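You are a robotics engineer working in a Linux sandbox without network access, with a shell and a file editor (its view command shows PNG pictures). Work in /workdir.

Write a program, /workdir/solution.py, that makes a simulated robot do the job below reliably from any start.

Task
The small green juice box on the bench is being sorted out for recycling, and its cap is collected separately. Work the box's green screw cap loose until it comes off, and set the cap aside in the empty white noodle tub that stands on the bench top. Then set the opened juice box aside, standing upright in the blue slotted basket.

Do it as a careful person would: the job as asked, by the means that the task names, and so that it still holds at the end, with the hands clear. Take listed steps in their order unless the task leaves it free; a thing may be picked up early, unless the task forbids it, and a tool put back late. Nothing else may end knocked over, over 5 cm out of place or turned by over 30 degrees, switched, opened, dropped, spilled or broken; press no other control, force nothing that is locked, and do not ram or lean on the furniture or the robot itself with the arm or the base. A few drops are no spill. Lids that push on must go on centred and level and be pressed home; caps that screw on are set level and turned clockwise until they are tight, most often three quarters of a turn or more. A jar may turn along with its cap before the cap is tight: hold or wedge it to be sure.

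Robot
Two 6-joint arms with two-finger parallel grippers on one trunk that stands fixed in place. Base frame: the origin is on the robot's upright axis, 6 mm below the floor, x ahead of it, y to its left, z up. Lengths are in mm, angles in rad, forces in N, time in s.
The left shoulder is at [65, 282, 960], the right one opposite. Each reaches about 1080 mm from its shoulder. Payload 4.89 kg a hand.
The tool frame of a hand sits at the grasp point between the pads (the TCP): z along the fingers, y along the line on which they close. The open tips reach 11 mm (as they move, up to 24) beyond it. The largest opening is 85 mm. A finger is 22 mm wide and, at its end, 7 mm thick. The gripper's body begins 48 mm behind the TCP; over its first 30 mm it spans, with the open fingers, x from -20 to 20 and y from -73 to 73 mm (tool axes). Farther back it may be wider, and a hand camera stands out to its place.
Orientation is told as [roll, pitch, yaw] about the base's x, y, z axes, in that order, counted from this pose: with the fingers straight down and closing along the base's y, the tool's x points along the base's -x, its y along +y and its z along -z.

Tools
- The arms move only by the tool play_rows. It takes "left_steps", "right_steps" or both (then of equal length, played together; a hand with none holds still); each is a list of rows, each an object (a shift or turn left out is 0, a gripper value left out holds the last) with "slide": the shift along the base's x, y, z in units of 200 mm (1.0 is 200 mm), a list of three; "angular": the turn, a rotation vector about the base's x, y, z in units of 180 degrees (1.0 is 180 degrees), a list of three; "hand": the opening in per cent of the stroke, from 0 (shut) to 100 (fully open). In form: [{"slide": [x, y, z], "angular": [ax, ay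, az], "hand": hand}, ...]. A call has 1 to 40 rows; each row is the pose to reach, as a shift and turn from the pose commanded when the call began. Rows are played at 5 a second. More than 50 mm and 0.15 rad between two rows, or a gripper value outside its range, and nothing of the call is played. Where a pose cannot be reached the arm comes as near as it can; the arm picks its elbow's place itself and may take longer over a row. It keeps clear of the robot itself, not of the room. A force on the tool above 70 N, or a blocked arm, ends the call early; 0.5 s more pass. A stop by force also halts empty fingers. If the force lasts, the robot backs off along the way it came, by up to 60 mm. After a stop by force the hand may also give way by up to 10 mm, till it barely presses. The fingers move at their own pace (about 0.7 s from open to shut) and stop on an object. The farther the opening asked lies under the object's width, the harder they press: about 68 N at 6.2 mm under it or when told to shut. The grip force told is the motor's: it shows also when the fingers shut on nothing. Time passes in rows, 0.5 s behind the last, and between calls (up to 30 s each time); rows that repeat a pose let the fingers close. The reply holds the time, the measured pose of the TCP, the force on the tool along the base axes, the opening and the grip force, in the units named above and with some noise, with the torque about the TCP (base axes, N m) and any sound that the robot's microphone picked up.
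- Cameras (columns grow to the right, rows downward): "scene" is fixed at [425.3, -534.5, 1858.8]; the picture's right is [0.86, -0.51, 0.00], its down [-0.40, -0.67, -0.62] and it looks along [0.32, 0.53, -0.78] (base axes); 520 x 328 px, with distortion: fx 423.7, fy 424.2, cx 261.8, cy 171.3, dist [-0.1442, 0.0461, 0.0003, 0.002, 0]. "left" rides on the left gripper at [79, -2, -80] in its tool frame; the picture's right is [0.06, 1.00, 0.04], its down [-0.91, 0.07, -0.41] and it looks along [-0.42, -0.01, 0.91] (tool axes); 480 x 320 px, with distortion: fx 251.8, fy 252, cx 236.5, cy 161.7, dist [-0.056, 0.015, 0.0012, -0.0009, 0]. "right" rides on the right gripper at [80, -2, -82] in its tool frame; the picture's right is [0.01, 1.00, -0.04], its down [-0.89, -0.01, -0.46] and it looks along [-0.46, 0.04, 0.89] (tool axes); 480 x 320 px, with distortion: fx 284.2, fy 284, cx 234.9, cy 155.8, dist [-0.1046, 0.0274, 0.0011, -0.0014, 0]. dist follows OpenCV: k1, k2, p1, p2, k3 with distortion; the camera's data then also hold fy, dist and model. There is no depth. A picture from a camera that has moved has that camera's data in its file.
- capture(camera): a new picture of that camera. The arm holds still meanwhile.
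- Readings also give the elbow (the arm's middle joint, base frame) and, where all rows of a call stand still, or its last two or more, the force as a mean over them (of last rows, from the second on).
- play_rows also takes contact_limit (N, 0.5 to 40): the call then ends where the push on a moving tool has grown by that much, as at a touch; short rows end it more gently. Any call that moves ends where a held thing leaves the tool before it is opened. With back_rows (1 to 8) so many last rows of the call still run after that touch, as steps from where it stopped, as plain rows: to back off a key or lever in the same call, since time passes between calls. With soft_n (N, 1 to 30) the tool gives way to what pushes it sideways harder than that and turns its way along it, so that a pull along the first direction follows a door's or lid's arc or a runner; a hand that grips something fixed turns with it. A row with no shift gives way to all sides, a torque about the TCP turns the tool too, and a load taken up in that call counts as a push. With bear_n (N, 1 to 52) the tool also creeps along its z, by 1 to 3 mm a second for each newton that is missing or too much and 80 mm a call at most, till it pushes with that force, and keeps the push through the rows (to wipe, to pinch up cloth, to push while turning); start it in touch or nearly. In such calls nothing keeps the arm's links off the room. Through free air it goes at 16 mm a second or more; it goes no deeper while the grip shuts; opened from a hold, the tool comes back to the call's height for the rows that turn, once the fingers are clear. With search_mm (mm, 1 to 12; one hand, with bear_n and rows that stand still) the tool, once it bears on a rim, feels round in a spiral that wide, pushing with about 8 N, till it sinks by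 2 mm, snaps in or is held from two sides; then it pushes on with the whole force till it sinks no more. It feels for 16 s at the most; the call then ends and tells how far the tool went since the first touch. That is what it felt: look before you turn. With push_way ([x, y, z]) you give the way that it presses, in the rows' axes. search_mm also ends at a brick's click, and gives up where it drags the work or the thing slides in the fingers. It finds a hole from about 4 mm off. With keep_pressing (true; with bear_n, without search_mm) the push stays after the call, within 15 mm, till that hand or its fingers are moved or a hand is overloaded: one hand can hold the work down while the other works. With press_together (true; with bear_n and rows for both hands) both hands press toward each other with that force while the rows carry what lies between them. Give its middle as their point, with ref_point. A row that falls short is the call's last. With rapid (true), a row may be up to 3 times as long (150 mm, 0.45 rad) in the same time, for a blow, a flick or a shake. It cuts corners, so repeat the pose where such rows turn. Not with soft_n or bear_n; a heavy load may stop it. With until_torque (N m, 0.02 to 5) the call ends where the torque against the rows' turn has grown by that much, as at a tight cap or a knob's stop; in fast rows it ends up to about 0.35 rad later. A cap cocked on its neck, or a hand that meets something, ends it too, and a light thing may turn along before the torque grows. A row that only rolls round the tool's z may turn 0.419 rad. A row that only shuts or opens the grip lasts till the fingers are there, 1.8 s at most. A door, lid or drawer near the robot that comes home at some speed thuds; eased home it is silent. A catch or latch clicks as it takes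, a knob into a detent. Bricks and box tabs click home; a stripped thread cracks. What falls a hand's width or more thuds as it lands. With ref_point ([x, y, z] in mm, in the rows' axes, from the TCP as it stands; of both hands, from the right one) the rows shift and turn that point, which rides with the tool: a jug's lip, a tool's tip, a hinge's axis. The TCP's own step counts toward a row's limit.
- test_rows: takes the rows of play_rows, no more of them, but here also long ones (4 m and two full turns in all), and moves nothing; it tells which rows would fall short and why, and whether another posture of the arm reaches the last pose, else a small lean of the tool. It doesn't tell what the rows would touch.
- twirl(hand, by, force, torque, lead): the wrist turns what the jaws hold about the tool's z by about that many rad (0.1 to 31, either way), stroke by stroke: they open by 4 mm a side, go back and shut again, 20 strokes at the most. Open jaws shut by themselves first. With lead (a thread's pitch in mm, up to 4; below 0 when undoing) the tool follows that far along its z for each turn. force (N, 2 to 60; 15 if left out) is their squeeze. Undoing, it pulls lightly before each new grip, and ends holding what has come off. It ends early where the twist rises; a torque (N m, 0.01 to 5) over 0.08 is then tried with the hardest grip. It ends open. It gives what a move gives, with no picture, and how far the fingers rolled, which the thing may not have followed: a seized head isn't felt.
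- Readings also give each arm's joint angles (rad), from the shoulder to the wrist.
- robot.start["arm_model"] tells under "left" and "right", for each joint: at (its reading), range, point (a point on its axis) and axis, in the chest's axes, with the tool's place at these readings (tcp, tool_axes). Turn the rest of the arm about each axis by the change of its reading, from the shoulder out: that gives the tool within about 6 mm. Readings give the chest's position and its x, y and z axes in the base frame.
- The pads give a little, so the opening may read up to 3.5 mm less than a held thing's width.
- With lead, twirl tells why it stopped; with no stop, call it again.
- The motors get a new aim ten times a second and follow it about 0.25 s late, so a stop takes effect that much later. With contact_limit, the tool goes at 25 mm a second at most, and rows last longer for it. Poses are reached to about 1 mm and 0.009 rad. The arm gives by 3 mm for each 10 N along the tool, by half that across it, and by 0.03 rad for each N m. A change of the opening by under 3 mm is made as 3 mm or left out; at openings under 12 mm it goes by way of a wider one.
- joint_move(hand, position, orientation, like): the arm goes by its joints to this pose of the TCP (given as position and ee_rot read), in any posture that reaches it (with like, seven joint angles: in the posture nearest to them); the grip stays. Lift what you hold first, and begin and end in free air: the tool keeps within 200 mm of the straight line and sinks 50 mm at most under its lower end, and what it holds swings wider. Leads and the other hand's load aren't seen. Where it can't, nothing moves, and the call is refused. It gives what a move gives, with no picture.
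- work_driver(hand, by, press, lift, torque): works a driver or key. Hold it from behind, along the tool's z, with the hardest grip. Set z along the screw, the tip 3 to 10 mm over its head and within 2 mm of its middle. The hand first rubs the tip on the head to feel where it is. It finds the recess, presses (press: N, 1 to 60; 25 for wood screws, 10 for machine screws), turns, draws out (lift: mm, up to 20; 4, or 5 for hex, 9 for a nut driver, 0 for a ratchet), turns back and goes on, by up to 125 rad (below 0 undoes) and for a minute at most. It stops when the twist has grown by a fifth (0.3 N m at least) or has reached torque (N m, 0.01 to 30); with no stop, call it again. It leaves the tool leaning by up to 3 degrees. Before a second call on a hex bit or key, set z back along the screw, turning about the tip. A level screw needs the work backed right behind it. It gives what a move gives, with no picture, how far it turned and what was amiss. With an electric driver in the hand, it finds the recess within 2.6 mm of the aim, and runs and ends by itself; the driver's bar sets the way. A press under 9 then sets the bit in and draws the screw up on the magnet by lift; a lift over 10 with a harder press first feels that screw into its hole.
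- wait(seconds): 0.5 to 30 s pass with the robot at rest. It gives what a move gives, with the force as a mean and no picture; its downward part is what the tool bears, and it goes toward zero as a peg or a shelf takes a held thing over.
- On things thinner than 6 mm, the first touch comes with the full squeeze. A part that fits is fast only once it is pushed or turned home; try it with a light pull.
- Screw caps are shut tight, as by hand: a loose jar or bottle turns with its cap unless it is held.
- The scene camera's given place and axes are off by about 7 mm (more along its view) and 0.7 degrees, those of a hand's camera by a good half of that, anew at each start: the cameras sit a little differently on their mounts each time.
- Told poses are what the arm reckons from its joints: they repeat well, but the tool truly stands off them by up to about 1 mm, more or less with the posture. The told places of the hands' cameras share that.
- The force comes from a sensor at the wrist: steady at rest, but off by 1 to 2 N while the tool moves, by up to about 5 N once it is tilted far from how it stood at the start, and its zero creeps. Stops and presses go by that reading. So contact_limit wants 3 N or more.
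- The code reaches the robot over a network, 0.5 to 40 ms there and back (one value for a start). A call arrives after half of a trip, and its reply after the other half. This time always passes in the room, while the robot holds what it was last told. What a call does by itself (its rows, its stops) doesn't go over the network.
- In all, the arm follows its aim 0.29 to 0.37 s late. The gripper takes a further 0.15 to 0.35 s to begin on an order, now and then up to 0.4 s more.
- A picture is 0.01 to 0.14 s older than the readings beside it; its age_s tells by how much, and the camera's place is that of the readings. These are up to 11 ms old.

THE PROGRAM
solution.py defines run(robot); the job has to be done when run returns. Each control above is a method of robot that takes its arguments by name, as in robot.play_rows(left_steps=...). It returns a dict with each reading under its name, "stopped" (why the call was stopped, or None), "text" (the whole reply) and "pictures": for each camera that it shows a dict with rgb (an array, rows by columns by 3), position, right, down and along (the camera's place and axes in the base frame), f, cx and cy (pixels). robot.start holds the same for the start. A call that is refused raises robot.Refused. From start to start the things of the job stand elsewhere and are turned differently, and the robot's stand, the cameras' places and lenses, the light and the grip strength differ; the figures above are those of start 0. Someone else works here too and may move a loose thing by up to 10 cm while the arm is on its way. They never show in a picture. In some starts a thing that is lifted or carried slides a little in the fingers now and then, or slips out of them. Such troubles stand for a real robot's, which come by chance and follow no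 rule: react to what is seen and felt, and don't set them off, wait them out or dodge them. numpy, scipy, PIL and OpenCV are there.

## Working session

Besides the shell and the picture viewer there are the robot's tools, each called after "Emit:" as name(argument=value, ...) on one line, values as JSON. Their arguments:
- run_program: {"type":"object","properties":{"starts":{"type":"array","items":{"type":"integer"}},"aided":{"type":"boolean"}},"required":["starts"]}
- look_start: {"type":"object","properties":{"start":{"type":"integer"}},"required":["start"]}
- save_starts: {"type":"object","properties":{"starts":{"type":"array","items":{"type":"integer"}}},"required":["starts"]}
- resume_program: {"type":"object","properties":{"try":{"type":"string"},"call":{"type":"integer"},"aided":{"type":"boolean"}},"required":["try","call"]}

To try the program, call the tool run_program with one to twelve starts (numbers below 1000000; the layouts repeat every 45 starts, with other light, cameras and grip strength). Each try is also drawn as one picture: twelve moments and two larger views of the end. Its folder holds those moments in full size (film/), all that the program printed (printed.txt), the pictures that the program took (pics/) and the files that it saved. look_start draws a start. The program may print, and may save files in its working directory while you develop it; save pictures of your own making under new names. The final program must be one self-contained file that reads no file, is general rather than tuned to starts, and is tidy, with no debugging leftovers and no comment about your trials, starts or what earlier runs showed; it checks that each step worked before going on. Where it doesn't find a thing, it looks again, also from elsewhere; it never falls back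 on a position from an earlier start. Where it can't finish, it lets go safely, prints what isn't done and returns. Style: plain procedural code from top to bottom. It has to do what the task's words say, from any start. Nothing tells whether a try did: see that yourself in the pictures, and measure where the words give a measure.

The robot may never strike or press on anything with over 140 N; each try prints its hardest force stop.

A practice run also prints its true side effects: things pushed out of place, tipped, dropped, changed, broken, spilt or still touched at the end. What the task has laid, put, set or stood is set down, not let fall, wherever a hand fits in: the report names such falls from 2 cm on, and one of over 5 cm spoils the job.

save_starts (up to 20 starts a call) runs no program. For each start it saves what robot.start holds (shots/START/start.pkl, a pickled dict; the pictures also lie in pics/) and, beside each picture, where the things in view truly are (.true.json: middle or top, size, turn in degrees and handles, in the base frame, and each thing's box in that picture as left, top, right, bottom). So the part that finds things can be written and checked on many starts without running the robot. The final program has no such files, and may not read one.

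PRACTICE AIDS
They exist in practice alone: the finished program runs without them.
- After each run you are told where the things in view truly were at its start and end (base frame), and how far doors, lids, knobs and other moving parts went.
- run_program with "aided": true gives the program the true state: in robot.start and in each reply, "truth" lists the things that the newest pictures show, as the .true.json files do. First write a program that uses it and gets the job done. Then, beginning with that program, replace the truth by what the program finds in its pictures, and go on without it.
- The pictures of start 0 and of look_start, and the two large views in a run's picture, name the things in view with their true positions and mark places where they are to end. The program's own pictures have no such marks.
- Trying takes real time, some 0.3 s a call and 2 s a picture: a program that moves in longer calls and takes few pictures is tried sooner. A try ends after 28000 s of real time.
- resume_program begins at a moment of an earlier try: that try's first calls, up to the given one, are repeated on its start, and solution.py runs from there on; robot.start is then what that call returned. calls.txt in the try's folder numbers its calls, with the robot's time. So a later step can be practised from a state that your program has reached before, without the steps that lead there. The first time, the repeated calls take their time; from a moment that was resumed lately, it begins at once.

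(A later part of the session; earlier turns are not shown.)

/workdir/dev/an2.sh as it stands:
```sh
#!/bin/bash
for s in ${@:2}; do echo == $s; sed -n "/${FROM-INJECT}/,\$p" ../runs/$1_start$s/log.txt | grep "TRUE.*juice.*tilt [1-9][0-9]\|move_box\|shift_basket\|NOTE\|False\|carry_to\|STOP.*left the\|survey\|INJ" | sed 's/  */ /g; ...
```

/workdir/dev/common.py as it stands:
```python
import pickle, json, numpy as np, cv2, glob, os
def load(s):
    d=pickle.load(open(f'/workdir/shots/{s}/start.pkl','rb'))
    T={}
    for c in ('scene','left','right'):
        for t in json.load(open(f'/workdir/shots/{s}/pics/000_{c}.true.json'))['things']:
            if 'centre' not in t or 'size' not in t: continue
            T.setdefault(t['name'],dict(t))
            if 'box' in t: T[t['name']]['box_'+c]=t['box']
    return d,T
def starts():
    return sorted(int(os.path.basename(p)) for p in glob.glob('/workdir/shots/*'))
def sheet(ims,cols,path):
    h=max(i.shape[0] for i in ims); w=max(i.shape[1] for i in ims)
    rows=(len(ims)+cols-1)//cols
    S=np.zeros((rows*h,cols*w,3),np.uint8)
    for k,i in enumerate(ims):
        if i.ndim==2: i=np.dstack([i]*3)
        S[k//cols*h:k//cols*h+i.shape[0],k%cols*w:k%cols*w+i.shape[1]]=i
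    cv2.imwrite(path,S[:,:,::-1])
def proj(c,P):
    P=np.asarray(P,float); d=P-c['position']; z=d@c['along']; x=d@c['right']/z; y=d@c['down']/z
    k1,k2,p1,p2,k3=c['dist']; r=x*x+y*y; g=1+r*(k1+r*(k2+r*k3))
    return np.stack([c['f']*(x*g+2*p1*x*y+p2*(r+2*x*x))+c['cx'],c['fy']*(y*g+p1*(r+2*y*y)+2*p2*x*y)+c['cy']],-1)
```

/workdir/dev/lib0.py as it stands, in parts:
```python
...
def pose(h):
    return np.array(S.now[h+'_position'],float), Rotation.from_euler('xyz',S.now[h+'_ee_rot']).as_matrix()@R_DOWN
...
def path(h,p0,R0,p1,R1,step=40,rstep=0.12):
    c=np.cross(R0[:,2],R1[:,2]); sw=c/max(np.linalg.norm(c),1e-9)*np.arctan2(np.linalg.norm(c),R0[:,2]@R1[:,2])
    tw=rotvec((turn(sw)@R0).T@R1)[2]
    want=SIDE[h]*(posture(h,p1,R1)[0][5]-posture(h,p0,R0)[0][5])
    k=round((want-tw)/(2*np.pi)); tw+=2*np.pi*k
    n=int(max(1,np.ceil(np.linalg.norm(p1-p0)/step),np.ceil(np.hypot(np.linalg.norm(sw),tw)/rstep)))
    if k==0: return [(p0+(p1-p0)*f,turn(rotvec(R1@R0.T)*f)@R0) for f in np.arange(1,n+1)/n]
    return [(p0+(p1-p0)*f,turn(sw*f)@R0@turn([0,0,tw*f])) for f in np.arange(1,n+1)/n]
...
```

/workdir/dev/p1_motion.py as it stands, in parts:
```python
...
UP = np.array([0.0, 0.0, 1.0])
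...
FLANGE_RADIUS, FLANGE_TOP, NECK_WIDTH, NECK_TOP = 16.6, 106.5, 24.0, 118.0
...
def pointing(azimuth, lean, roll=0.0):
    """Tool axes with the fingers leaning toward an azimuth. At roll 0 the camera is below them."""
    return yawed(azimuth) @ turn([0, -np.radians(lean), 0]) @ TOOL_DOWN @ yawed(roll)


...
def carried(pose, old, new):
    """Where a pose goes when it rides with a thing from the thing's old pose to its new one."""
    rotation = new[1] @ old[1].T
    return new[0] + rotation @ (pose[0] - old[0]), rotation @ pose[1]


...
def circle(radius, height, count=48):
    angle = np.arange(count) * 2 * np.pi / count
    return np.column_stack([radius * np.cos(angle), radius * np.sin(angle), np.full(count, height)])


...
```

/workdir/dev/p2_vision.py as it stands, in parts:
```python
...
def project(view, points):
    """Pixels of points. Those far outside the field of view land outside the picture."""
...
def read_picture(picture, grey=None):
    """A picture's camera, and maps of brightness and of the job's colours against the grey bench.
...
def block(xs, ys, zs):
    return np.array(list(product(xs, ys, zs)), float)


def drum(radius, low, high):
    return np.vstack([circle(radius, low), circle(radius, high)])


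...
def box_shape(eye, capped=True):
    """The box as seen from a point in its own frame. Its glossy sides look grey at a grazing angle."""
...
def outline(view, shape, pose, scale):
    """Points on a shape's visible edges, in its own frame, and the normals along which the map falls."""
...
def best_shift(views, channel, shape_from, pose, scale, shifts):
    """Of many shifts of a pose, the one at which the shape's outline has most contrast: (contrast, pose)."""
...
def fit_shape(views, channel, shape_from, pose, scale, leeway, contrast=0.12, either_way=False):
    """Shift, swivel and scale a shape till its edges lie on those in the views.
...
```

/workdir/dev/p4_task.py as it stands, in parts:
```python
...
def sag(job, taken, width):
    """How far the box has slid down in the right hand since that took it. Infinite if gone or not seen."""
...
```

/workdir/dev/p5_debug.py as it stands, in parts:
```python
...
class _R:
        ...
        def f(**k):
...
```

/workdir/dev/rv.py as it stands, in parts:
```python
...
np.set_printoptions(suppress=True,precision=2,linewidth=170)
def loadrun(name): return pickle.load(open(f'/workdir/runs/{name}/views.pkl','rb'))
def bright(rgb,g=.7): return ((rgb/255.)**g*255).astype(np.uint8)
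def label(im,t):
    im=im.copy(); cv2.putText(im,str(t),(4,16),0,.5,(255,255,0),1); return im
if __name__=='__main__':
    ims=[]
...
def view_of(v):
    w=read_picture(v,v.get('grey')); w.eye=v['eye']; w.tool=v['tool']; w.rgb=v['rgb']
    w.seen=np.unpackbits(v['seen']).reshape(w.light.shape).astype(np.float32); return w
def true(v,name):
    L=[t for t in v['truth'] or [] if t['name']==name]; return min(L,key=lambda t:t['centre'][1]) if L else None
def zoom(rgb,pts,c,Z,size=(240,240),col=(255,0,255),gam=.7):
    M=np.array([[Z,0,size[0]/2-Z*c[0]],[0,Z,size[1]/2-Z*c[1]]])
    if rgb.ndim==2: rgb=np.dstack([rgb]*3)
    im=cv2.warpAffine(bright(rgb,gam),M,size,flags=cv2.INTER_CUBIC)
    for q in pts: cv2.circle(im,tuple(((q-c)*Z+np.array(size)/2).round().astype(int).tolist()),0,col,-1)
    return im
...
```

Emit:
run_program(starts=[466,474,475,476,477,478,479,480,481,482,483,484], aided=true)

```text
start 466: the program ran to its end; ended at 377 s after 263 calls; force stops 0; side effects: none; picture: runs/035_start466/film.png
truly, at the start (base frame, mm): juice box middle [867.0, 162.0, 823.0], turned 44.0 degrees; noodle tub middle [690.0, 354.0, 807.0], turned 88.0 degrees; blue waste basket top [881.0, 13.0, 768.0], turned 14.0 degrees; waste basket middle [881.0, 13.0, 869.0], turned 14.0 degrees; lid middle [867.0, 162.0, 880.0], turned 44.0 degrees; paper ball middle [951.0, -111.0, 785.0], turned -47.0 degrees
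truly, at the end (base frame, mm): juice box middle [903.0, 10.0, 827.0], turned 172.0 degrees; noodle tub middle [690.0, 354.0, 807.0], turned 88.0 degrees; blue waste basket top [881.0, 13.0, 768.0], turned 14.0 degrees; lid middle [691.0, 355.0, 774.0], turned 29.0 degrees

start 474: the program ran to its end; ended at 201 s after 132 calls; force stops 0; side effects: none; picture: runs/035_start474/film.png
truly, at the start (base frame, mm): juice box middle [815.0, 294.0, 823.0], turned 0.0 degrees; noodle tub middle [829.0, 420.0, 806.0], turned -123.0 degrees; blue waste basket top [930.0, -110.0, 767.0], turned 7.0 degrees; lid middle [815.0, 294.0, 880.0], turned 0.0 degrees; waste basket middle [930.0, -110.0, 869.0], turned 7.0 degrees
truly, at the end (base frame, mm): juice box middle [949.0, -101.0, 827.0], turned 24.0 degrees; noodle tub middle [829.0, 420.0, 806.0], turned -123.0 degrees; lid middle [829.0, 419.0, 773.0], turned 58.0 degrees

start 475: the program ran to its end; ended at 223 s after 137 calls; force stops 0; side effects: none; picture: runs/035_start475/film.png
truly, at the start (base frame, mm): juice box middle [810.0, 286.0, 815.0], turned -167.0 degrees; noodle tub middle [771.0, 428.0, 798.0], turned -36.0 degrees; blue waste basket top [910.0, -85.0, 759.0], turned 18.0 degrees; lid middle [810.0, 286.0, 872.0], turned -167.0 degrees; waste basket middle [910.0, -85.0, 861.0], turned 18.0 degrees
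truly, at the end (base frame, mm): juice box middle [931.0, -74.0, 819.0], turned -155.0 degrees; noodle tub middle [772.0, 428.0, 798.0], turned -36.0 degrees; lid middle [772.0, 429.0, 765.0], turned -107.0 degrees

start 476: the program ran to its end; ended at 510 s after 351 calls; force stops 0; side effects: none; picture: runs/035_start476/film.png
truly, at the start (base frame, mm): juice box middle [825.0, 0.0, 828.0], turned -11.0 degrees; noodle tub middle [860.0, 231.0, 811.0], turned -124.0 degrees; blue waste basket top [972.0, -12.0, 772.0], turned 3.0 degrees; lid middle [825.0, 0.0, 885.0], turned -11.0 degrees
truly, at the end (base frame, mm): juice box middle [993.0, -11.0, 832.0], turned 179.0 degrees; noodle tub middle [861.0, 232.0, 811.0], turned -124.0 degrees; blue waste basket top [972.0, -11.0, 772.0], turned 4.0 degrees

start 477: the program ran to its end; ended at 200 s after 131 calls; force stops 0; side effects: none; picture: runs/035_start477/film.png
truly, at the start (base frame, mm): juice box middle [820.0, 70.0, 819.0], turned 75.0 degrees; noodle tub middle [815.0, 210.0, 803.0], turned 108.0 degrees; blue waste basket top [910.0, -134.0, 764.0], turned 4.0 degrees; lid middle [820.0, 70.0, 876.0], turned 75.0 degrees; waste basket middle [910.0, -134.0, 865.0], turned 4.0 degrees; paper ball middle [1002.0, -247.0, 780.0], turned -72.0 degrees
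truly, at the end (base frame, mm): juice box middle [929.0, -124.0, 823.0], turned 23.0 degrees; noodle tub middle [815.0, 210.0, 803.0], turned 108.0 degrees; blue waste basket top [910.0, -134.0, 764.0], turned 4.0 degrees

start 478: the program ran to its end; ended at 187 s after 114 calls; force stops 0; side effects: none; picture: runs/035_start478/film.png
truly, at the start (base frame, mm): juice box middle [857.0, 106.0, 814.0], turned -28.0 degrees; noodle tub middle [758.0, 296.0, 798.0], turned -80.0 degrees; waste basket middle [905.0, -171.0, 861.0], turned -10.0 degrees; lid middle [857.0, 106.0, 871.0], turned -28.0 degrees; paper ball middle [981.0, -283.0, 776.0], turned 31.0 degrees
truly, at the end (base frame, mm): juice box middle [926.0, -164.0, 818.0], turned -69.0 degrees; noodle tub middle [758.0, 296.0, 798.0], turned -80.0 degrees; lid middle [760.0, 296.0, 765.0], turned -22.0 degrees

start 479: the program ran to its end; ended at 226 s after 141 calls; force stops 0; side effects: none; picture: runs/035_start479/film.png
truly, at the start (base frame, mm): juice box middle [790.0, -93.0, 826.0], turned 82.0 degrees; noodle tub middle [823.0, 425.0, 809.0], turned -88.0 degrees; blue waste basket top [927.0, -146.0, 770.0], turned -1.0 degrees; lid middle [790.0, -93.0, 883.0], turned 82.0 degrees; waste basket middle [927.0, -146.0, 872.0], turned -1.0 degrees
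truly, at the end (base frame, mm): juice box middle [948.0, -137.0, 830.0], turned 23.0 degrees; noodle tub middle [823.0, 425.0, 809.0], turned -88.0 degrees; blue waste basket top [927.0, -146.0, 770.0], turned -1.0 degrees; lid middle [824.0, 425.0, 776.0], turned 105.0 degrees

start 480: the program ran to its end; ended at 218 s after 135 calls; force stops 0; side effects: none; picture: runs/035_start480/film.png
truly, at the start (base frame, mm): juice box middle [912.0, 140.0, 822.0], turned -36.0 degrees; noodle tub middle [804.0, 255.0, 806.0], turned -10.0 degrees; lid middle [912.0, 140.0, 879.0], turned -36.0 degrees; green basket's bag middle [1086.0, 470.0, 902.0]; green basket's bag drawstring middle [1093.0, 475.0, 904.0]; waste basket middle [1087.0, 469.0, 868.0], turned 0.0 degrees
truly, at the end (base frame, mm): juice box middle [976.0, -101.0, 826.0], turned -66.0 degrees; noodle tub middle [804.0, 255.0, 806.0], turned -10.0 degrees; lid middle [803.0, 256.0, 773.0], turned -34.0 degrees

start 481: the program ran to its end; ended at 519 s after 380 calls; force stops 0; side effects: juice tipped; juice was dropped, not set down; picture: runs/035_start481/film.png
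truly, at the start (base frame, mm): juice box middle [747.0, 130.0, 824.0], turned -58.0 degrees; noodle tub middle [788.0, 298.0, 808.0], turned 170.0 degrees; lid middle [747.0, 130.0, 881.0], turned -58.0 degrees; paper ball middle [965.0, 301.0, 787.0], turned -22.0 degrees; green basket's bag middle [1027.0, 650.0, 904.0]; green basket's bag drawstring middle [1034.0, 655.0, 906.0]; waste basket middle [1028.0, 648.0, 870.0], turned 7.0 degrees
truly, at the end (base frame, mm): juice box middle [449.0, 170.0, 23.0], turned -77.0 degrees; noodle tub middle [788.0, 298.0, 808.0], turned 170.0 degrees; lid middle [789.0, 297.0, 774.0], turned -11.0 degrees
Not done: standing the box in the basket, sliding the basket back with the box upright

start 482: the program ran to its end; ended at 184 s after 114 calls; force stops 0; side effects: none; picture: runs/035_start482/film.png
truly, at the start (base frame, mm): juice box middle [756.0, 43.0, 810.0], turned 81.0 degrees; noodle tub middle [832.0, 326.0, 794.0], turned -127.0 degrees; blue waste basket top [930.0, -135.0, 755.0], turned -5.0 degrees; lid middle [756.0, 43.0, 867.0], turned 81.0 degrees
truly, at the end (base frame, mm): juice box middle [951.0, -126.0, 814.0], turned 24.0 degrees; noodle tub middle [833.0, 326.0, 794.0], turned -127.0 degrees; blue waste basket top [930.0, -135.0, 755.0], turned -5.0 degrees; lid middle [834.0, 326.0, 760.0], turned 98.0 degrees

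start 483: the program ran to its end; ended at 198 s after 134 calls; force stops 0; side effects: none; picture: runs/035_start483/film.png
truly, at the start (base frame, mm): juice box middle [729.0, 216.0, 815.0], turned -55.0 degrees; noodle tub middle [763.0, 429.0, 799.0], turned -46.0 degrees; lid middle [729.0, 216.0, 872.0], turned -55.0 degrees; waste basket middle [940.0, -41.0, 861.0], turned -6.0 degrees
truly, at the end (base frame, mm): juice box middle [959.0, -30.0, 819.0], turned -63.0 degrees; noodle tub middle [764.0, 429.0, 799.0], turned -46.0 degrees; lid middle [765.0, 429.0, 766.0], turned -19.0 degrees

start 484: the program ran to its end; ended at 217 s after 138 calls; force stops 0; side effects: none; picture: runs/035_start484/film.png
truly, at the start (base frame, mm): juice box middle [732.0, -155.0, 811.0], turned -160.0 degrees; noodle tub middle [898.0, 394.0, 795.0], turned -101.0 degrees; lid middle [732.0, -155.0, 868.0], turned -160.0 degrees
truly, at the end (base frame, mm): juice box middle [917.0, -171.0, 815.0], turned -107.0 degrees; noodle tub middle [898.0, 394.0, 795.0], turned -101.0 degrees
```

```bash
cd /workdir/dev && sed -n '/stow_box/,$p' ../runs/035_start481/log.txt | grep "TRUE.*\(juice\|waste\)\|move_box\|shift_basket\|NOTE\|False\|carry_to\|STOP\|survey\| sag\|lower_into\|restore\|pinch" | sed 's/  */ /g; s/play_rows stopped//; s/; the commanded.*//' | cut -c1-150 | head -80
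```

```text
221s #153 stow_box -> False
 261s #180 carry_to_basket 46.9 -> False
 264s #181 sag <[773. 174.9 857.6] az60 ln22 x60> 46.9 -> 14.0
 TRUE v34 juice box [770.0, 171.0, 825.0] z[765.0, 885.0] yaw -30.0 tilt 4
 264s #182 travel right <[ 887.1 -265.3 887.6] az60 ln22 x60> -> False | at [727.3 -12.1 899.1] gap 39.2 sq 0.1 F [-0.1, 1.2, 0.1]
 STOP #184  in row 12 (right hand): the held thing left the tool
 NOTE #185 heard thud, thud
 TRUE v35 juice box [449.0, 170.0, 23.0] z[4.0, 43.0] yaw -77.0 tilt 90
 275s #193 make_workable -> False
 275s #193 locate box (right,left) -> False
 283s #205 survey [box] -> False
357s #263 restore_basket -> False
 357s #263 shift_basket [102.4 41.3 -0. ] -> None
 357s #263 plan_pinch [102.4 41.3 -0. ] -> (left,<[791.8 -19.3 972.4] az-43 ln12 x99>)
 395s #281 survey [basket] -> True
 TRUE v55 waste basket [987.0, 39.0, 870.0] z[765.0, 975.0] yaw -1.0 tilt 0
 419s #306 locate box (right,left) -> False
 435s #320 survey [box] -> False
```

```bash
cd /workdir/dev && cat > t12.py <<'EOF'
from rv import *
import re
rows=[]
for d in sorted(glob.glob('/workdir/runs/0[23]*/views.pkl')):
    r=d.split('/')[-2]; L=open(d.replace('views.pkl','log.txt')).read(); V=None
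    for m in re.finditer(r' sag <\[(.*?)\].*?> ([\d.]+) -> ([\d.]+|inf)\n\s*TRUE v(\d+) juice box \[(.*?)\].*tilt (\d+)',L):
        V=V or loadrun(r)['V']; i=int(m[4]); v=V[i]; taken=np.array(m[1].split(),float)
        before=[true(w,'juice box') for w in V[:i] if true(w,'juice box') and w['gap']>80][-1]['centre'][2]
        rows.append((r,i,float(m[2]),float(m[3]),round(v['tool'][0][2]-taken[2]-(eval(m[5])[2]-before),1),int(m[6])))
pickle.dump(rows,open('/tmp/sag.pkl','wb'))
A=np.array([r[2:] for r in rows]); print(len(A))
for w in (0,1):
    for lo,hi in ((-5,5),(5,12),(12,20),(20,60)):
        s=((A[:,0]>42)==w)&(A[:,2]>=lo)&(A[:,2]<hi)&np.isfinite(A[:,1])
        if s.any(): print('wide' if w else 'narrow',lo,hi,s.sum(),np.percentile(A[s,1]-A[s,2],[0,10,50,90,100]),'tilt',A[s,3].max())
print([r for r in rows if abs(r[3]-r[4]-3)>7 or r[5]>3])
EOF
python t12.py | sed 's/np.float64//g'; python rv.py 035_start481:33,34
```

```text
440
narrow -5 5 290 [-0.6   0.3   2.45  5.2  17.2 ] tilt 1.0
narrow 5 12 8 [-7.6  -6.13  2.15  6.76  6.9 ] tilt 1.0
narrow 12 20 6 [ 1.    1.45  3.95  9.6  10.8 ] tilt 0.0
narrow 20 60 9 [-7.7  -4.26  0.5   2.46  4.7 ] tilt 1.0
wide -5 5 96 [-0.4   0.1   1.3   4.45 18.8 ] tilt 1.0
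wide 5 12 3 [-1.2  -1.   -0.2   0.92  1.2 ] tilt 1.0
wide 12 20 1 [0.5 0.5 0.5 0.5 0.5] tilt 0.0
wide 20 60 5 [-16.4   -9.88   3.2    4.02   4.3 ] tilt 9.0
[('020_start26', 32, 37.1, inf, (12.5), 1), ('020_start31', 29, 36.6, inf, (0.4), 0), ('021_start103', 32, 36.5, 16.5, (-0.7), 0), ('021_start58', 39, 36.2, inf, (11.8), 1), ('022_start1', 57, 46.7, inf, (0.2), 0), ('022_start10', 41, 36.7, inf, (0.2), 1), ('022_start2', 35, 36.5, inf, (-0.8), 1), ('022_start5', 30, 47.2, inf, (5.5), 0), ('022_start7', 35, 36.5, inf, (0.3), 0), ('022_start9', 38, 36.5, inf, (18.0), 1), ('024_start1', 30, 36.5, inf, (-1.0), 0), ('024_start11', 47, 36.6, inf, (-1.2), 1), ('024_start16', 23, 36.5, inf, (28.7), 7), ('024_start16', 48, 36.4, 0.0, (7.6), 1), ('024_start16', 50, 36.4, inf, (7.5), 1), ('024_start20', 33, 47.0, inf, (0.0), 0), ('024_start23', 41, 36.6, inf, (0.0), 0), ('024_start4', 39, 36.6, 0.0, (5.5), 0), ('024_start8', 38, 36.6, inf, (-0.2), 0), ('025_start15', 40, 36.3, inf, (8.8), 0), ('025_start28', 51, 36.4, inf, (12.2), 0), ('025_start3', 69, 36.5, inf, (4.2), 1), ('025_start5', 94, 36.1, inf, (5.4), 0), ('025_start7', 51, 36.6, inf, (-0.1), 0), ('026_start10', 26, 46.7, 34.3, (30.0), 9), ('026_start4', 23, 36.6, inf, (30.5), 0), ('027_start2', 21, 36.4, 9.9, (-0.9), 1), ('027_start2', 44, 36.4, 9.7, (-0.6), 0), ('027_start2', 45, 36.4, 11.9, (-0.9), 0), ('027_start24', 22, 46.9, 19.5, (0.7), 0), ('027_start24', 24, 46.9, 16.5, (0.8), 0), ('032_start2', 26, 36.3, 11.1, (-0.2), 1), ('033_start454', 23, 36.7, 24.2, (31.9), 0), ('033_start455', 26, 47.2, 33.9, (30.7), 4), ('033_start457', 24, 47.1, 10.6, (0.0), 0), ('035_start476', 53, 36.5, 24.1, (13.3), 0), ('035_start481', 34, 46.9, 14.0, (30.4), 4)]
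```

View /workdir/view/b.png

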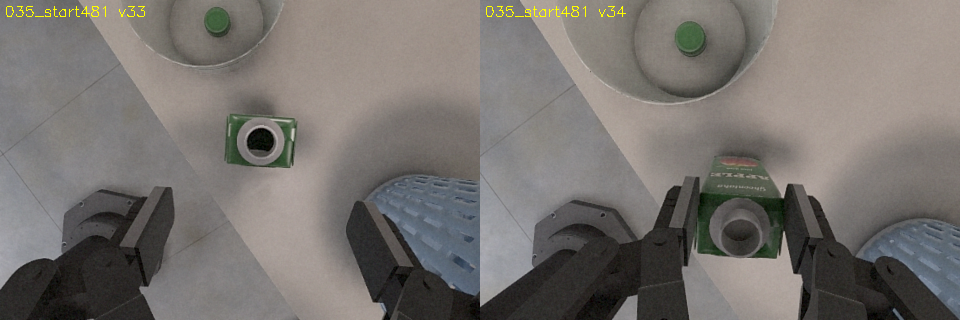

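```bash
cd /workdir/dev && cat > t13.py <<'EOF'
from rv import *
import re,os
from multiprocessing import Pool
if not os.path.exists('/tmp/sagv.pkl'):
    D=[]
    for d in sorted(glob.glob('/workdir/runs/0[23]*/views.pkl')):
        r=d.split('/')[-2]; L=open(d.replace('views.pkl','log.txt')).read(); V=None
        for m in re.finditer(r' sag <\[(.*?)\] az(-?\d+) ln(\d+).*?> ([\d.]+) -> ([\d.]+|inf)\n\s*TRUE v(\d+) juice box \[(.*?)\].*tilt (\d+)',L):
            if V is None:
                V=loadrun(r)['V']; grey=np.median([read_picture(v).grey for v in V[3:6]],axis=0)
            i=int(m[6]); v=V[i]; taken=(np.array(m[1].split(),float),pointing(int(m[2]),int(m[3]),180)); v['grey']=grey
            before=[true(w,'juice box') for w in V[:i] if true(w,'juice box') and w['gap']>80][-1]['centre'][2]
            D.append((r,i,v,taken,v['tool'][0][2]-taken[0][2]-(eval(m[7])[2]-before)))
    pickle.dump(D,open('/tmp/sagv.pkl','wb'))
D=pickle.load(open('/tmp/sagv.pkl','rb'))
def flange(_e): return [(circle(FLANGE_RADIUS,FLANGE_TOP),1),(drum(NECK_WIDTH/2,FLANGE_TOP,NECK_TOP),1)]
def flange2(_e): return [(circle(FLANGE_RADIUS,FLANGE_TOP),1),(drum(NECK_WIDTH/2,FLANGE_TOP,NECK_TOP),None)]
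def one(d):
    r,i,v,taken,t=d; w=view_of(v); due=carried(v['pose']['box'],taken,v['tool']); s=v['scale']['box']; out=[]
    w.white=w.light-w.green; w.pale=-w.green
    shifts=block(range(-4,5,2),range(-4,5,2),range(-36,5,2))
    for ch,sh in (('green',lambda e:box_shape(e,False)),('light',flange),('white',flange),('white',flange2),('pale',flange2)):
        _,p=best_shift([w],ch,sh,due,s,shifts); f=fit_shape([w],ch,sh,p,s,(4,4,10,.05*(ch=='green'),0))
        out.append((due[0][2]-f.pose[0][2]-t,f.support,f.count))
    return out
if __name__=='__main__':
    with Pool(2) as p: A=np.array(p.map(one,D))
    T=np.array([d[-1] for d in D])
    for k in range(A.shape[1]):
        print(k,np.percentile(A[:,k,0],[0,1,10,50,90,99,100]),'big',np.percentile(A[T>12,k,0],[0,50,100]),'sup',np.percentile(A[:,k,1],[0,5,50]),'n',A[:,k,2].min())
    pickle.dump(A,open('/tmp/sagA.pkl','wb'))
EOF
time python t13.py
```

```text
0 [-15.89  -8.72  -0.63   2.05   5.19  10.67  19.04] big [-15.44   1.74   8.79] sup [0.18 0.6  0.76] n 30.0
1 [-30.95   1.22   3.05   4.94   6.92  11.38  14.58] big [-30.95   4.49   7.73] sup [0.25 0.68 0.9 ] n 30.0
2 [-24.44   0.11   2.4    4.29   6.51  13.52  16.16] big [-24.44   3.75   6.88] sup [0.22 0.68 0.9 ] n 30.0
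3 [-16.1   -1.26   0.96   4.36  14.14  16.99  23.33] big [-16.1    3.15  14.03] sup [0.37 0.86 0.98] n 23.0
4 [-14.09  -2.63  -0.16   2.68  11.96  17.59  21.28] big [-14.09   1.17  12.69] sup [0.33 0.85 0.98] n 24.0
real	0m24.015s
user	0m35.937s
sys	0m2.336s
```

```bash
cd /workdir/dev && cat > t14.py <<'EOF'
from t13 import *
A=pickle.load(open('/tmp/sagA.pkl','rb')); ims=[]
idx=list(np.argsort(A[:,1,0])[:5])+list(np.argsort(-A[:,1,0])[:5])+[i for i,d in enumerate(D) if d[-1]>27][:10]
for j in idx:
    r,i,v,taken,t=D[j]; w=view_of(v); due=carried(v['pose']['box'],taken,v['tool']); s=v['scale']['box']
    _,p=best_shift([w],'light',flange,due,s,block(range(-4,5,2),range(-4,5,2),range(-36,5,2))); f=fit_shape([w],'light',flange,p,s,(4,4,10,0,0))
    loc,_=outline(w,flange(0),f.pose,s); px=project(w,f.pose[0]+s*loc@f.pose[1].T)
    im=zoom((w.rgb*(.6+.4*w.seen[...,None])).astype(np.uint8),px,project(w,due[0]+UP*95),1.6,(240,220))
    ims.append(label(im,f'{t:.0f} g{A[j,0,0]:+.0f} f{A[j,1,0]:+.0f} s{f.support:.2f} {(f.pose[0]-due[0])[:2].round()}'))
sheet(ims,5,'../view/b.png')
EOF
python t14.py
```

```text
(no output)
```

View /workdir/view/b.png

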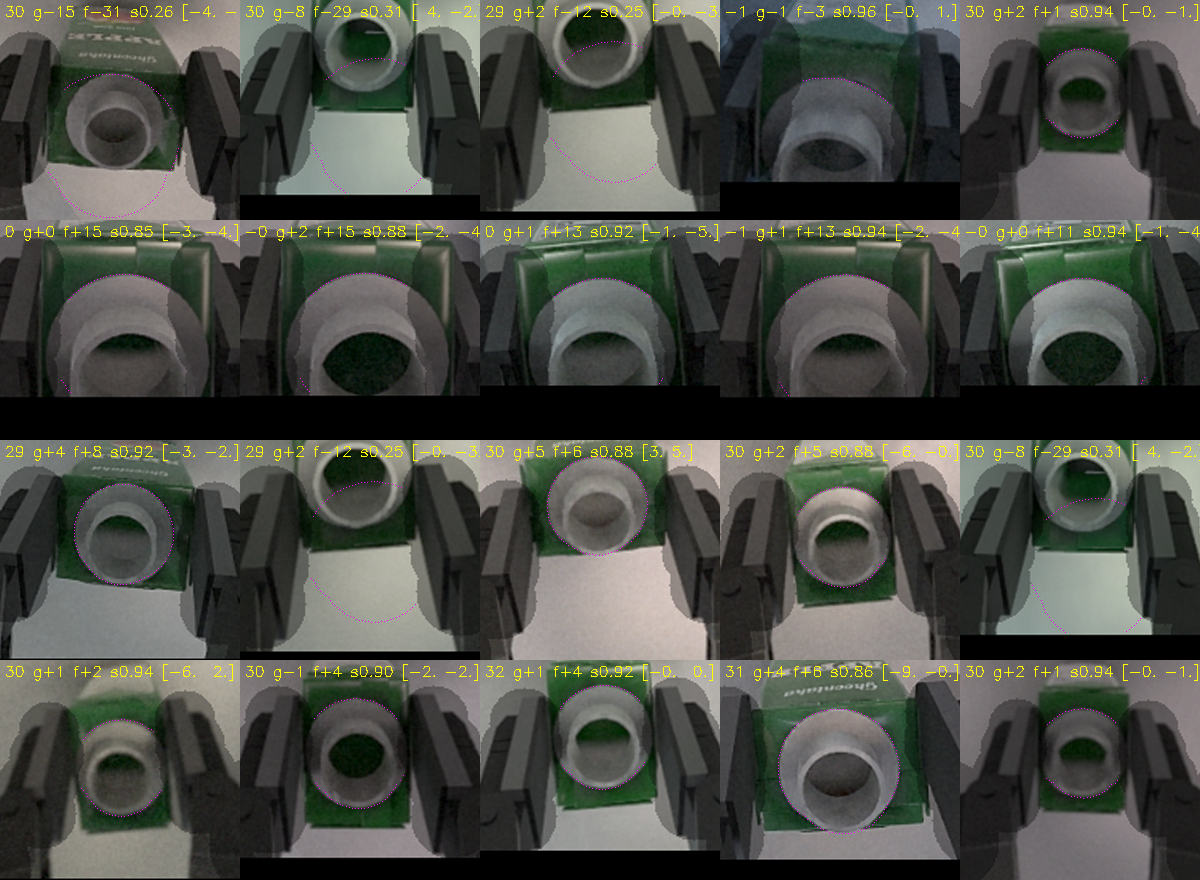

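```bash
cd /workdir/dev && ls && cat build.sh && cat p3_plan.py
```

```text
a.py
an.py
an2.sh
b.py
b1.py
b2.py
b3.py
build.sh
c.py
c1.py
c2.py
c3.py
c4.py
c5.py
c6.py
c7.py
c8.py
common.py
e1.py
e10.py
e2.py
e3.py
e4.py
e5.py
e6.py
e7.py
e8.py
e9.py
ed.py
inj.sh
k1.py
l1.py
lib0.py
mock.py
old
p1_motion.py
p2_vision.py
p3_plan.py
p4_task.py
p5_debug.py
rv.py
s1.py
s2.py
s3.py
s4.py
st.py
t1.py
t10.py
t11.py
t12.py
t13.py
t14.py
t2.py
t3.py
t4.py
t5.py
t6.py
t7.py
t8.py
t9.py
vis.py
#!/bin/bash
cd /workdir/dev
cat p1_motion.py p2_vision.py p3_plan.py p4_task.py ${1-p5_debug.py} > ../solution.py && python -m py_compile ../solution.py && wc -l ../solution.py


# ---------------------------------------------------------------- choosing poses and grasps

def grasp_room(job, hand, poses, gap):
    """The least room along the poses of a grasp, not counting the box or the other arm."""
    return room(supposing(job, box=None), hand, poses, gap).min()


def view_pairs(job, hand, target, distance):
    """Pairs of poses, side by side, from which a hand's camera looks down on a point; best first."""
    eye, along = job.mount[hand]
    outward, now = heading(target - shoulder(hand)), tool_pose(job, hand)
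    options = []
    for stretch, lean, angle, roll in product((1, 1.25, 1.55, 1.9), (0, 15, 30, 45), range(-100, 101, 20), (0, 180)):
        axes, far = pointing(outward + angle, lean, roll), distance * stretch
        sight = axes @ along
        pair = [(target - far * sight - axes @ eye + s * 0.2 * far * axes[:, 1], axes) for s in (-1, 1)]
        slant = np.degrees(np.arccos(min(-sight[2], 1)))
        if slant < 50 and room(job, hand, pair, OPEN).min() > 22:
            rays = np.concatenate([np.linspace(target, p + axes @ eye, 24) for p, _ in pair])
            hidden = 1 - ramp(distance_to_vessel(job, "basket", rays).min(), 0, 30)
            twist = np.ptp(arm_postures(hand, [now, pair[0]])[1])
            options.append((max(slant, 22) + 40 * stretch + 4 * twist + 150 * hidden, pair))
    return sorted(options, key=lambda option: option[0])


def box_sides(job, box):
    """The four ways to come at a standing box: (azimuth, width between the fingers), broad faces first."""
    yaw, scale = heading(box[1][:, 0]), job.scale["box"]
    return [(yaw + angle, width * scale)
            for angle, width in ((0, BOX_WIDTH), (180, BOX_WIDTH), (90, BOX_LENGTH), (270, BOX_LENGTH))]


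def spout_point(job, box):
    """How far down the finger tips may go on the box's cap, or on its bare neck."""
    return box[0] + UP * ((CAP_BOTTOM + 2 if job.capped else FLANGE_TOP + 3) * job.scale["box"])


def tip_grasp(point, axes):
    """The pose with these axes in which the pads close on a cap and reach down just to a point."""
    lean = np.arccos(np.clip(-axes[2, 2], -1, 1))
    low_side = -np.sign(axes[2, 0]) * axes[:, 0]
    toward_corner = 9.0 * min(1.0, lean / 0.8)
    tips = point + UP * (9.0 - toward_corner) * np.sin(lean) - toward_corner * low_side
    return tips - tip_reach(CAP_WIDTH) * axes[:, 2], axes


def plan_unscrewing(job, box, margin):
    """The left hand's pose on the cap, the right hand's low grasp from the side and its width; or None."""
    outward, point = heading(box[0] - shoulder("left")), spout_point(job, box)
    for first in outward + np.array([-70, -90, -50, -110, -30, -130]):
        stroke = [tip_grasp(point, pointing(first + angle, 0)) for angle in range(-10, 191, 20)]
        stroke += [backed(stroke[0], 45), backed(stroke[-1], 45)]
        if grasp_room(job, "left", stroke, 42) >= margin:
            break
    else:
        return None
    swept, swept_radii, _ = robot_balls("left", stroke, hand_balls(42))
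    for azimuth, width in box_sides(job, box):
        hold = backed((box[0] + UP * 53, pointing(azimuth, 62)), 12)
        way = [backed(hold, distance) for distance in (0, 25, 50, 75)]
        if grasp_room(job, "right", way, width + 30) >= margin:
            centres, radii, _ = robot_balls("right", [hold], np.empty((0, 4)))
            if min((cdist(balls, centres[0]) - radii - swept_radii[:, None]).min() for balls in swept) >= 25 + margin:
                return tip_grasp(point, pointing(first, 0)), hold, width
    return None


def plan_landing(job, box, grasp, width):
    """The roomiest way to stand a held box in the basket: (room, pose over the rim, pose at the floor)."""
    centre, load = job.pose["basket"][0], box_balls(supposing(job, box=box), grasp)
    outward = heading(centre - shoulder("right"))
    height = VESSELS["basket"].height * job.scale["basket"] + 28
    own_roll = arm_postures("right", [grasp])[1][0]
    best = (-np.inf, None, None)
    for azimuth, offset in product(outward + np.array([-35, -22, 5, 18, 35]), (0, 8, 16, 22)):
        ahead = yawed(azimuth)[:, 0]
        swivel = (azimuth - heading(grasp[1][:, 2]) + 180) % 360 - 180
        floor = carried(grasp, box, (centre + offset * ahead + UP * FLOOR_THICKNESS, yawed(swivel) @ box[1]))
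        if abs(arm_postures("right", [floor])[1][0] - own_roll + np.radians(swivel)) > np.pi:
            continue
        if room(job, "right", [floor], width + 12, load)[0] <= best[0]:
            continue
        for pull in (0, 25, 50):
            over = shifted(floor, UP * height - pull * ahead)
            free = room(job, "right", [over] + line("right", over, floor), width + 12, load).min()
            if free > best[0] + 0.5:
                best = (free, over, floor)
    return best


def plan_lift(job, box, margin):
    """The right hand's grasp from above with which the box fits into the basket: (pose, width) or None."""
    options = []
    for (azimuth, width), lean in product(box_sides(job, box), (12, 17, 22, 27)):
        grasp = box[0] + UP * (BOX_SHOULDER * job.scale["box"] - 14), pointing(azimuth, lean, 180)
        grasp = shifted(grasp, -2 * yawed(azimuth)[:, 0])
        way = [backed(grasp, distance) for distance in (0, 30, 60, 90)] + [shifted(grasp, UP * 40)]
        if grasp_room(job, "right", way, width + 24) >= margin:
            free = plan_landing(job, box, grasp, width)[0]
            options.append((min(free, 14) - 0.3 * (width - BOX_WIDTH), grasp, width))
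    merit, grasp, width = max(options, key=lambda option: option[0], default=(0, None, None))
    return (grasp, width) if merit > 0 else None


def basket_in_reach(job):
    return apart(job.pose["basket"][0], shoulder("right")) < BASKET_REACH


def workable(job, box, margin):
    """Whether a box placed so can be unscrewed, if that is still to do, and lifted into the basket."""
    return bool(upright(box) and (not job.capped or plan_unscrewing(job, box, margin)) and plan_lift(job, box, margin))


def rank_grasps(job, grasps, gap, standoff=60, least=5):
    """Those of some grasps (hand, pose) that have room, the roomiest and most upright first."""
    options = []
    for hand, grasp in grasps:
        way = [backed(grasp, distance) for distance in range(0, standoff + 1, 30)] + [shifted(grasp, UP * 15)]
        free = room(job, hand, way, gap).min()
        if free > least:
            lean, twist = np.arccos(min(-grasp[1][2, 2], 1)), abs(arm_postures(hand, [grasp])[1][0])
            options.append((min(free, 22) + 6 * (free > 8) - 11 * lean - 0.7 * twist, hand, grasp))
    return [option[1:] for option in sorted(options, key=lambda option: -option[0])]


def tip_grasps(point, hands):
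    return [(hand, tip_grasp(point, pointing(heading(point - shoulder(hand)) + angle, lean, roll)))
            for hand, lean, roll, angle in product(hands, range(0, 61, 10), (0, 180), range(-180, 180, 10))]


def lying_grasps(job, height, distances, leans, sways):
    """Grasps across a lying box at some distances from its foot, leaning along it and swaying across it."""
    foot, axes = job.pose["box"]
    return [(hand, (np.append((foot + distance * axes[:, 2])[:2], ground_under(job, "box") + height),
                    turn(np.radians(sway) * axes[:, 2]) @ pointing(heading(-axes[:, 2]), lean, roll)))
            for hand, distance, lean, sway, roll in product(SIDE, distances, leans, sways, (0, 180))]


def box_grasps(job):
    """The ways to pick the box up, best first, the width between the fingers and the length of the approach."""
    box, standoff, least = job.pose["box"], 60, 5
    width, height = (BOX_LENGTH, 31) if abs(box[1][2, 1]) > 0.7 else (BOX_WIDTH, 39)
    if upright(box):
        grasps, width = tip_grasps(spout_point(job, box), SIDE), CAP_WIDTH if job.capped else NECK_WIDTH
    elif in_basket(job, "box"):
        grasps = lying_grasps(job, height, range(39, 76, 9), range(-15, 16, 5), (-10, 0, 10))
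        standoff, least = 210, -1
    else:
        grasps = lying_grasps(job, height, (57,), (-30, -15, 0, 12, 20, 30, 40), (0,))
    width *= job.scale["box"]
    return rank_grasps(supposing(job, box=None), grasps, width + 18, standoff, least), width, standoff


def free_spots(job, near):
    """Places on the bare bench, inside its edge and left of the basket, nearest to a point first."""
    spots = np.array([(np.polyval(job.edge, y) + depth, y, job.bench)
                      for depth in range(60, 261, 25) for y in range(-150, 301, 25)])
    clear = distance_to_clutter(job, spots + UP * 20) > 60
    for centre, distance in ((job.pose["tub"][0], 110), (job.pose["basket"][0], 180)):
        clear &= np.linalg.norm((spots - centre)[:, :2], axis=1) > distance
    clear &= spots[:, 1] > job.pose["basket"][0][1]
    return sorted(spots[clear], key=lambda spot: apart(spot, near) - 2 * min(distance_to_edge(job, spot), 135))


def plan_move(job, poses_at, suits):
    """How to carry the box to a free spot, in one of the poses there that suits: the arguments of move_box."""
    box, (grasps, width, standoff) = job.pose["box"], box_grasps(job)
    for margin, choice in ((24, 6), (17, 40)):
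        for goal in (pose for spot in free_spots(job, box[0]) for pose in poses_at(spot) if grasps):
            for hand, grasp in grasps[:choice]:
                release = carried(grasp, box, goal)
                slack, rolls, _ = arm_postures(hand, [grasp, release])
                if slack[1] < 12 or (upright(box) and abs(rolls[1] - rolls[0]) > 2.6):
                    continue
                if grasp_room(job, hand, [release, backed(release, 50), shifted(release, UP * 40)], width + 18) >= 12:
                    if suits(goal, margin):
                        return hand, grasp, width, standoff, goal
                    break
    return None


def plan_better_place(job):
    """A move after which the box stands workable, or else after which it can at least be stood up."""
    axes = job.pose["box"][1]

    def standing(spot):
        if upright(job.pose["box"]):
            return [(spot, yawed(swivel) @ axes) for swivel in (0, 25, -25, 50, -50, 80, -80)]
        return [(spot, yawed(yaw)) for yaw in range(0, 360, 20)]

    def foot_outward(spot):
        swivelled = yawed(180 - heading(axes[:, 2])) @ axes
        return [(spot + [57, 0, job.pose["box"][0][2] - ground_under(job, "box")], swivelled)]

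    plan = plan_move(job, standing, lambda goal, margin: workable(job, goal, margin))
    if plan or upright(job.pose["box"]):
        return plan
    return plan_move(job, standing, lambda *_: True) or plan_move(job, foot_outward, lambda *_: True)


def plan_pinch(job, shift):
    """The pinch on the basket's rim with which it can be slid by a shift: (hand, pose) or None."""
    centre, scale, options = job.pose["basket"][0], job.scale["basket"], []
    for hand, angle, lean, roll in product(SIDE, range(-80, 81, 10), range(-40, 41, 10), (90, 270)):
        pinch = (centre + scale * yawed(angle) @ [-RIM_RADIUS, 0, VESSELS["basket"].height - 4],
                 pointing(angle, 7.5) @ turn([np.radians(lean), 0, 0]) @ yawed(roll))
        way = [shifted(backed(pinch, distance), share * shift) for distance in (0, 50) for share in (0, 0.5, 1)]
        if room(supposing(job, basket=None), hand, way, RIM_WIDTH + 24).min() > 10:
            options.append((abs(lean) + 40 * abs(unit(shift) @ yawed(angle)[:, 1]), hand, pinch))
    return min(options, key=lambda option: option[0])[1:] if options else None


def plan_basket_shift(job):
    """A short slide after which the basket is well in reach and out of the box's way, or None."""
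    centre, size = job.pose["basket"][0], VESSELS["basket"]
    wall = np.linspace(circle(size.foot, 10), circle(size.rim, size.height), 8) + centre

    def wall_room(shift):
        to_box = 99 if in_basket(job, "box") else distance_to_box(job, wall + shift).min()
        return np.array([to_box, distance_to_vessel(job, "tub", wall + shift).min(),
                         distance_to_clutter(job, wall + shift).min() + 10,
                         distance_to_edge(job, wall[0] + shift).min()])

    def suffices(shift):
        then = supposing(job, **slid_basket(job, shift))
        return basket_in_reach(then) and (workable(then, then.pose["box"], 14) or plan_better_place(then))

    needed = np.minimum(wall_room(0) - 2, 8)
    for extra, length, angle in product((45, 10), (20, 40, 65, 100, 140), (200, 180, 220, 160, 240, 140, 260)):
        shift = (length + extra) * yawed(angle)[:, 0]
        clear = all(np.all(wall_room(share * shift) >= needed) for share in (0.25, 0.5, 0.75, 1))
        if clear and (centre + shift)[1] >= min(centre[1], -215) and suffices(length * unit(shift)):
            if plan_pinch(job, shift):
                return shift
    return None


def plan_drop(job):
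    """The left hand's deepest pose in the tub at which its fingers can still open."""
    rim = job.pose["tub"][0] + UP * VESSELS["tub"].height * job.scale["tub"]
    depth = 41.5 + 110 * (job.scale["tub"] - 1)
    outward, now = heading(rim - shoulder("left")), tool_pose(job, "left")

    def merit(pose):
        way = [backed(pose, distance) for distance in (0, 40, 80, 125)]
        free = room(supposing(job, tub=None), "left", way, 34).min()
        return min(free, 25) - 0.1 * np.ptp(arm_postures("left", [now, pose])[1]) - 300 * pose[1][2, 2]

    options = [pointing(outward + angle, lean, roll)
               for lean, angle, roll in product((0, 6, 12), range(-180, 180, 15), (0, 180))]
    return max(((rim + depth * axes[:, 2], axes) for axes in options), key=merit)


def plan_rise(job, low, over, load):
    """Where to raise the box to the basket's rim: over bare bench, away from its edge and from other things."""
    spots = [low[0], *(job.pose["basket"][0] + np.vstack([circle(215, 0), circle(260, 0)]))]

    def merit(pose):
        top = shifted(pose, UP * (over[0][2] - low[0][2]))
        way = [pose] + line("right", pose, top, 50) + line("right", top, over, 50)
        free = room(job, "right", way, opening(job, "right"), load).min()
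        ground = np.append(pose[0][:2], job.bench + 15)
        around = 2 * min(distance_to_edge(job, ground), 125) + min(distance_to_clutter(job, ground[None])[0], 160)
        around += sum(min(distance_to_vessel(job, name, ground), 150) for name in VESSELS) / 2
        return 20 * min(free, 20) + around - 0.1 * apart(pose[0], low[0]) - 0.2 * apart(pose[0], over[0])

    poses = [(np.append(spot[:2], low[0][2]), axes) for spot, axes in product(spots, (low[1], over[1]))]
    return max(poses, key=merit)
```

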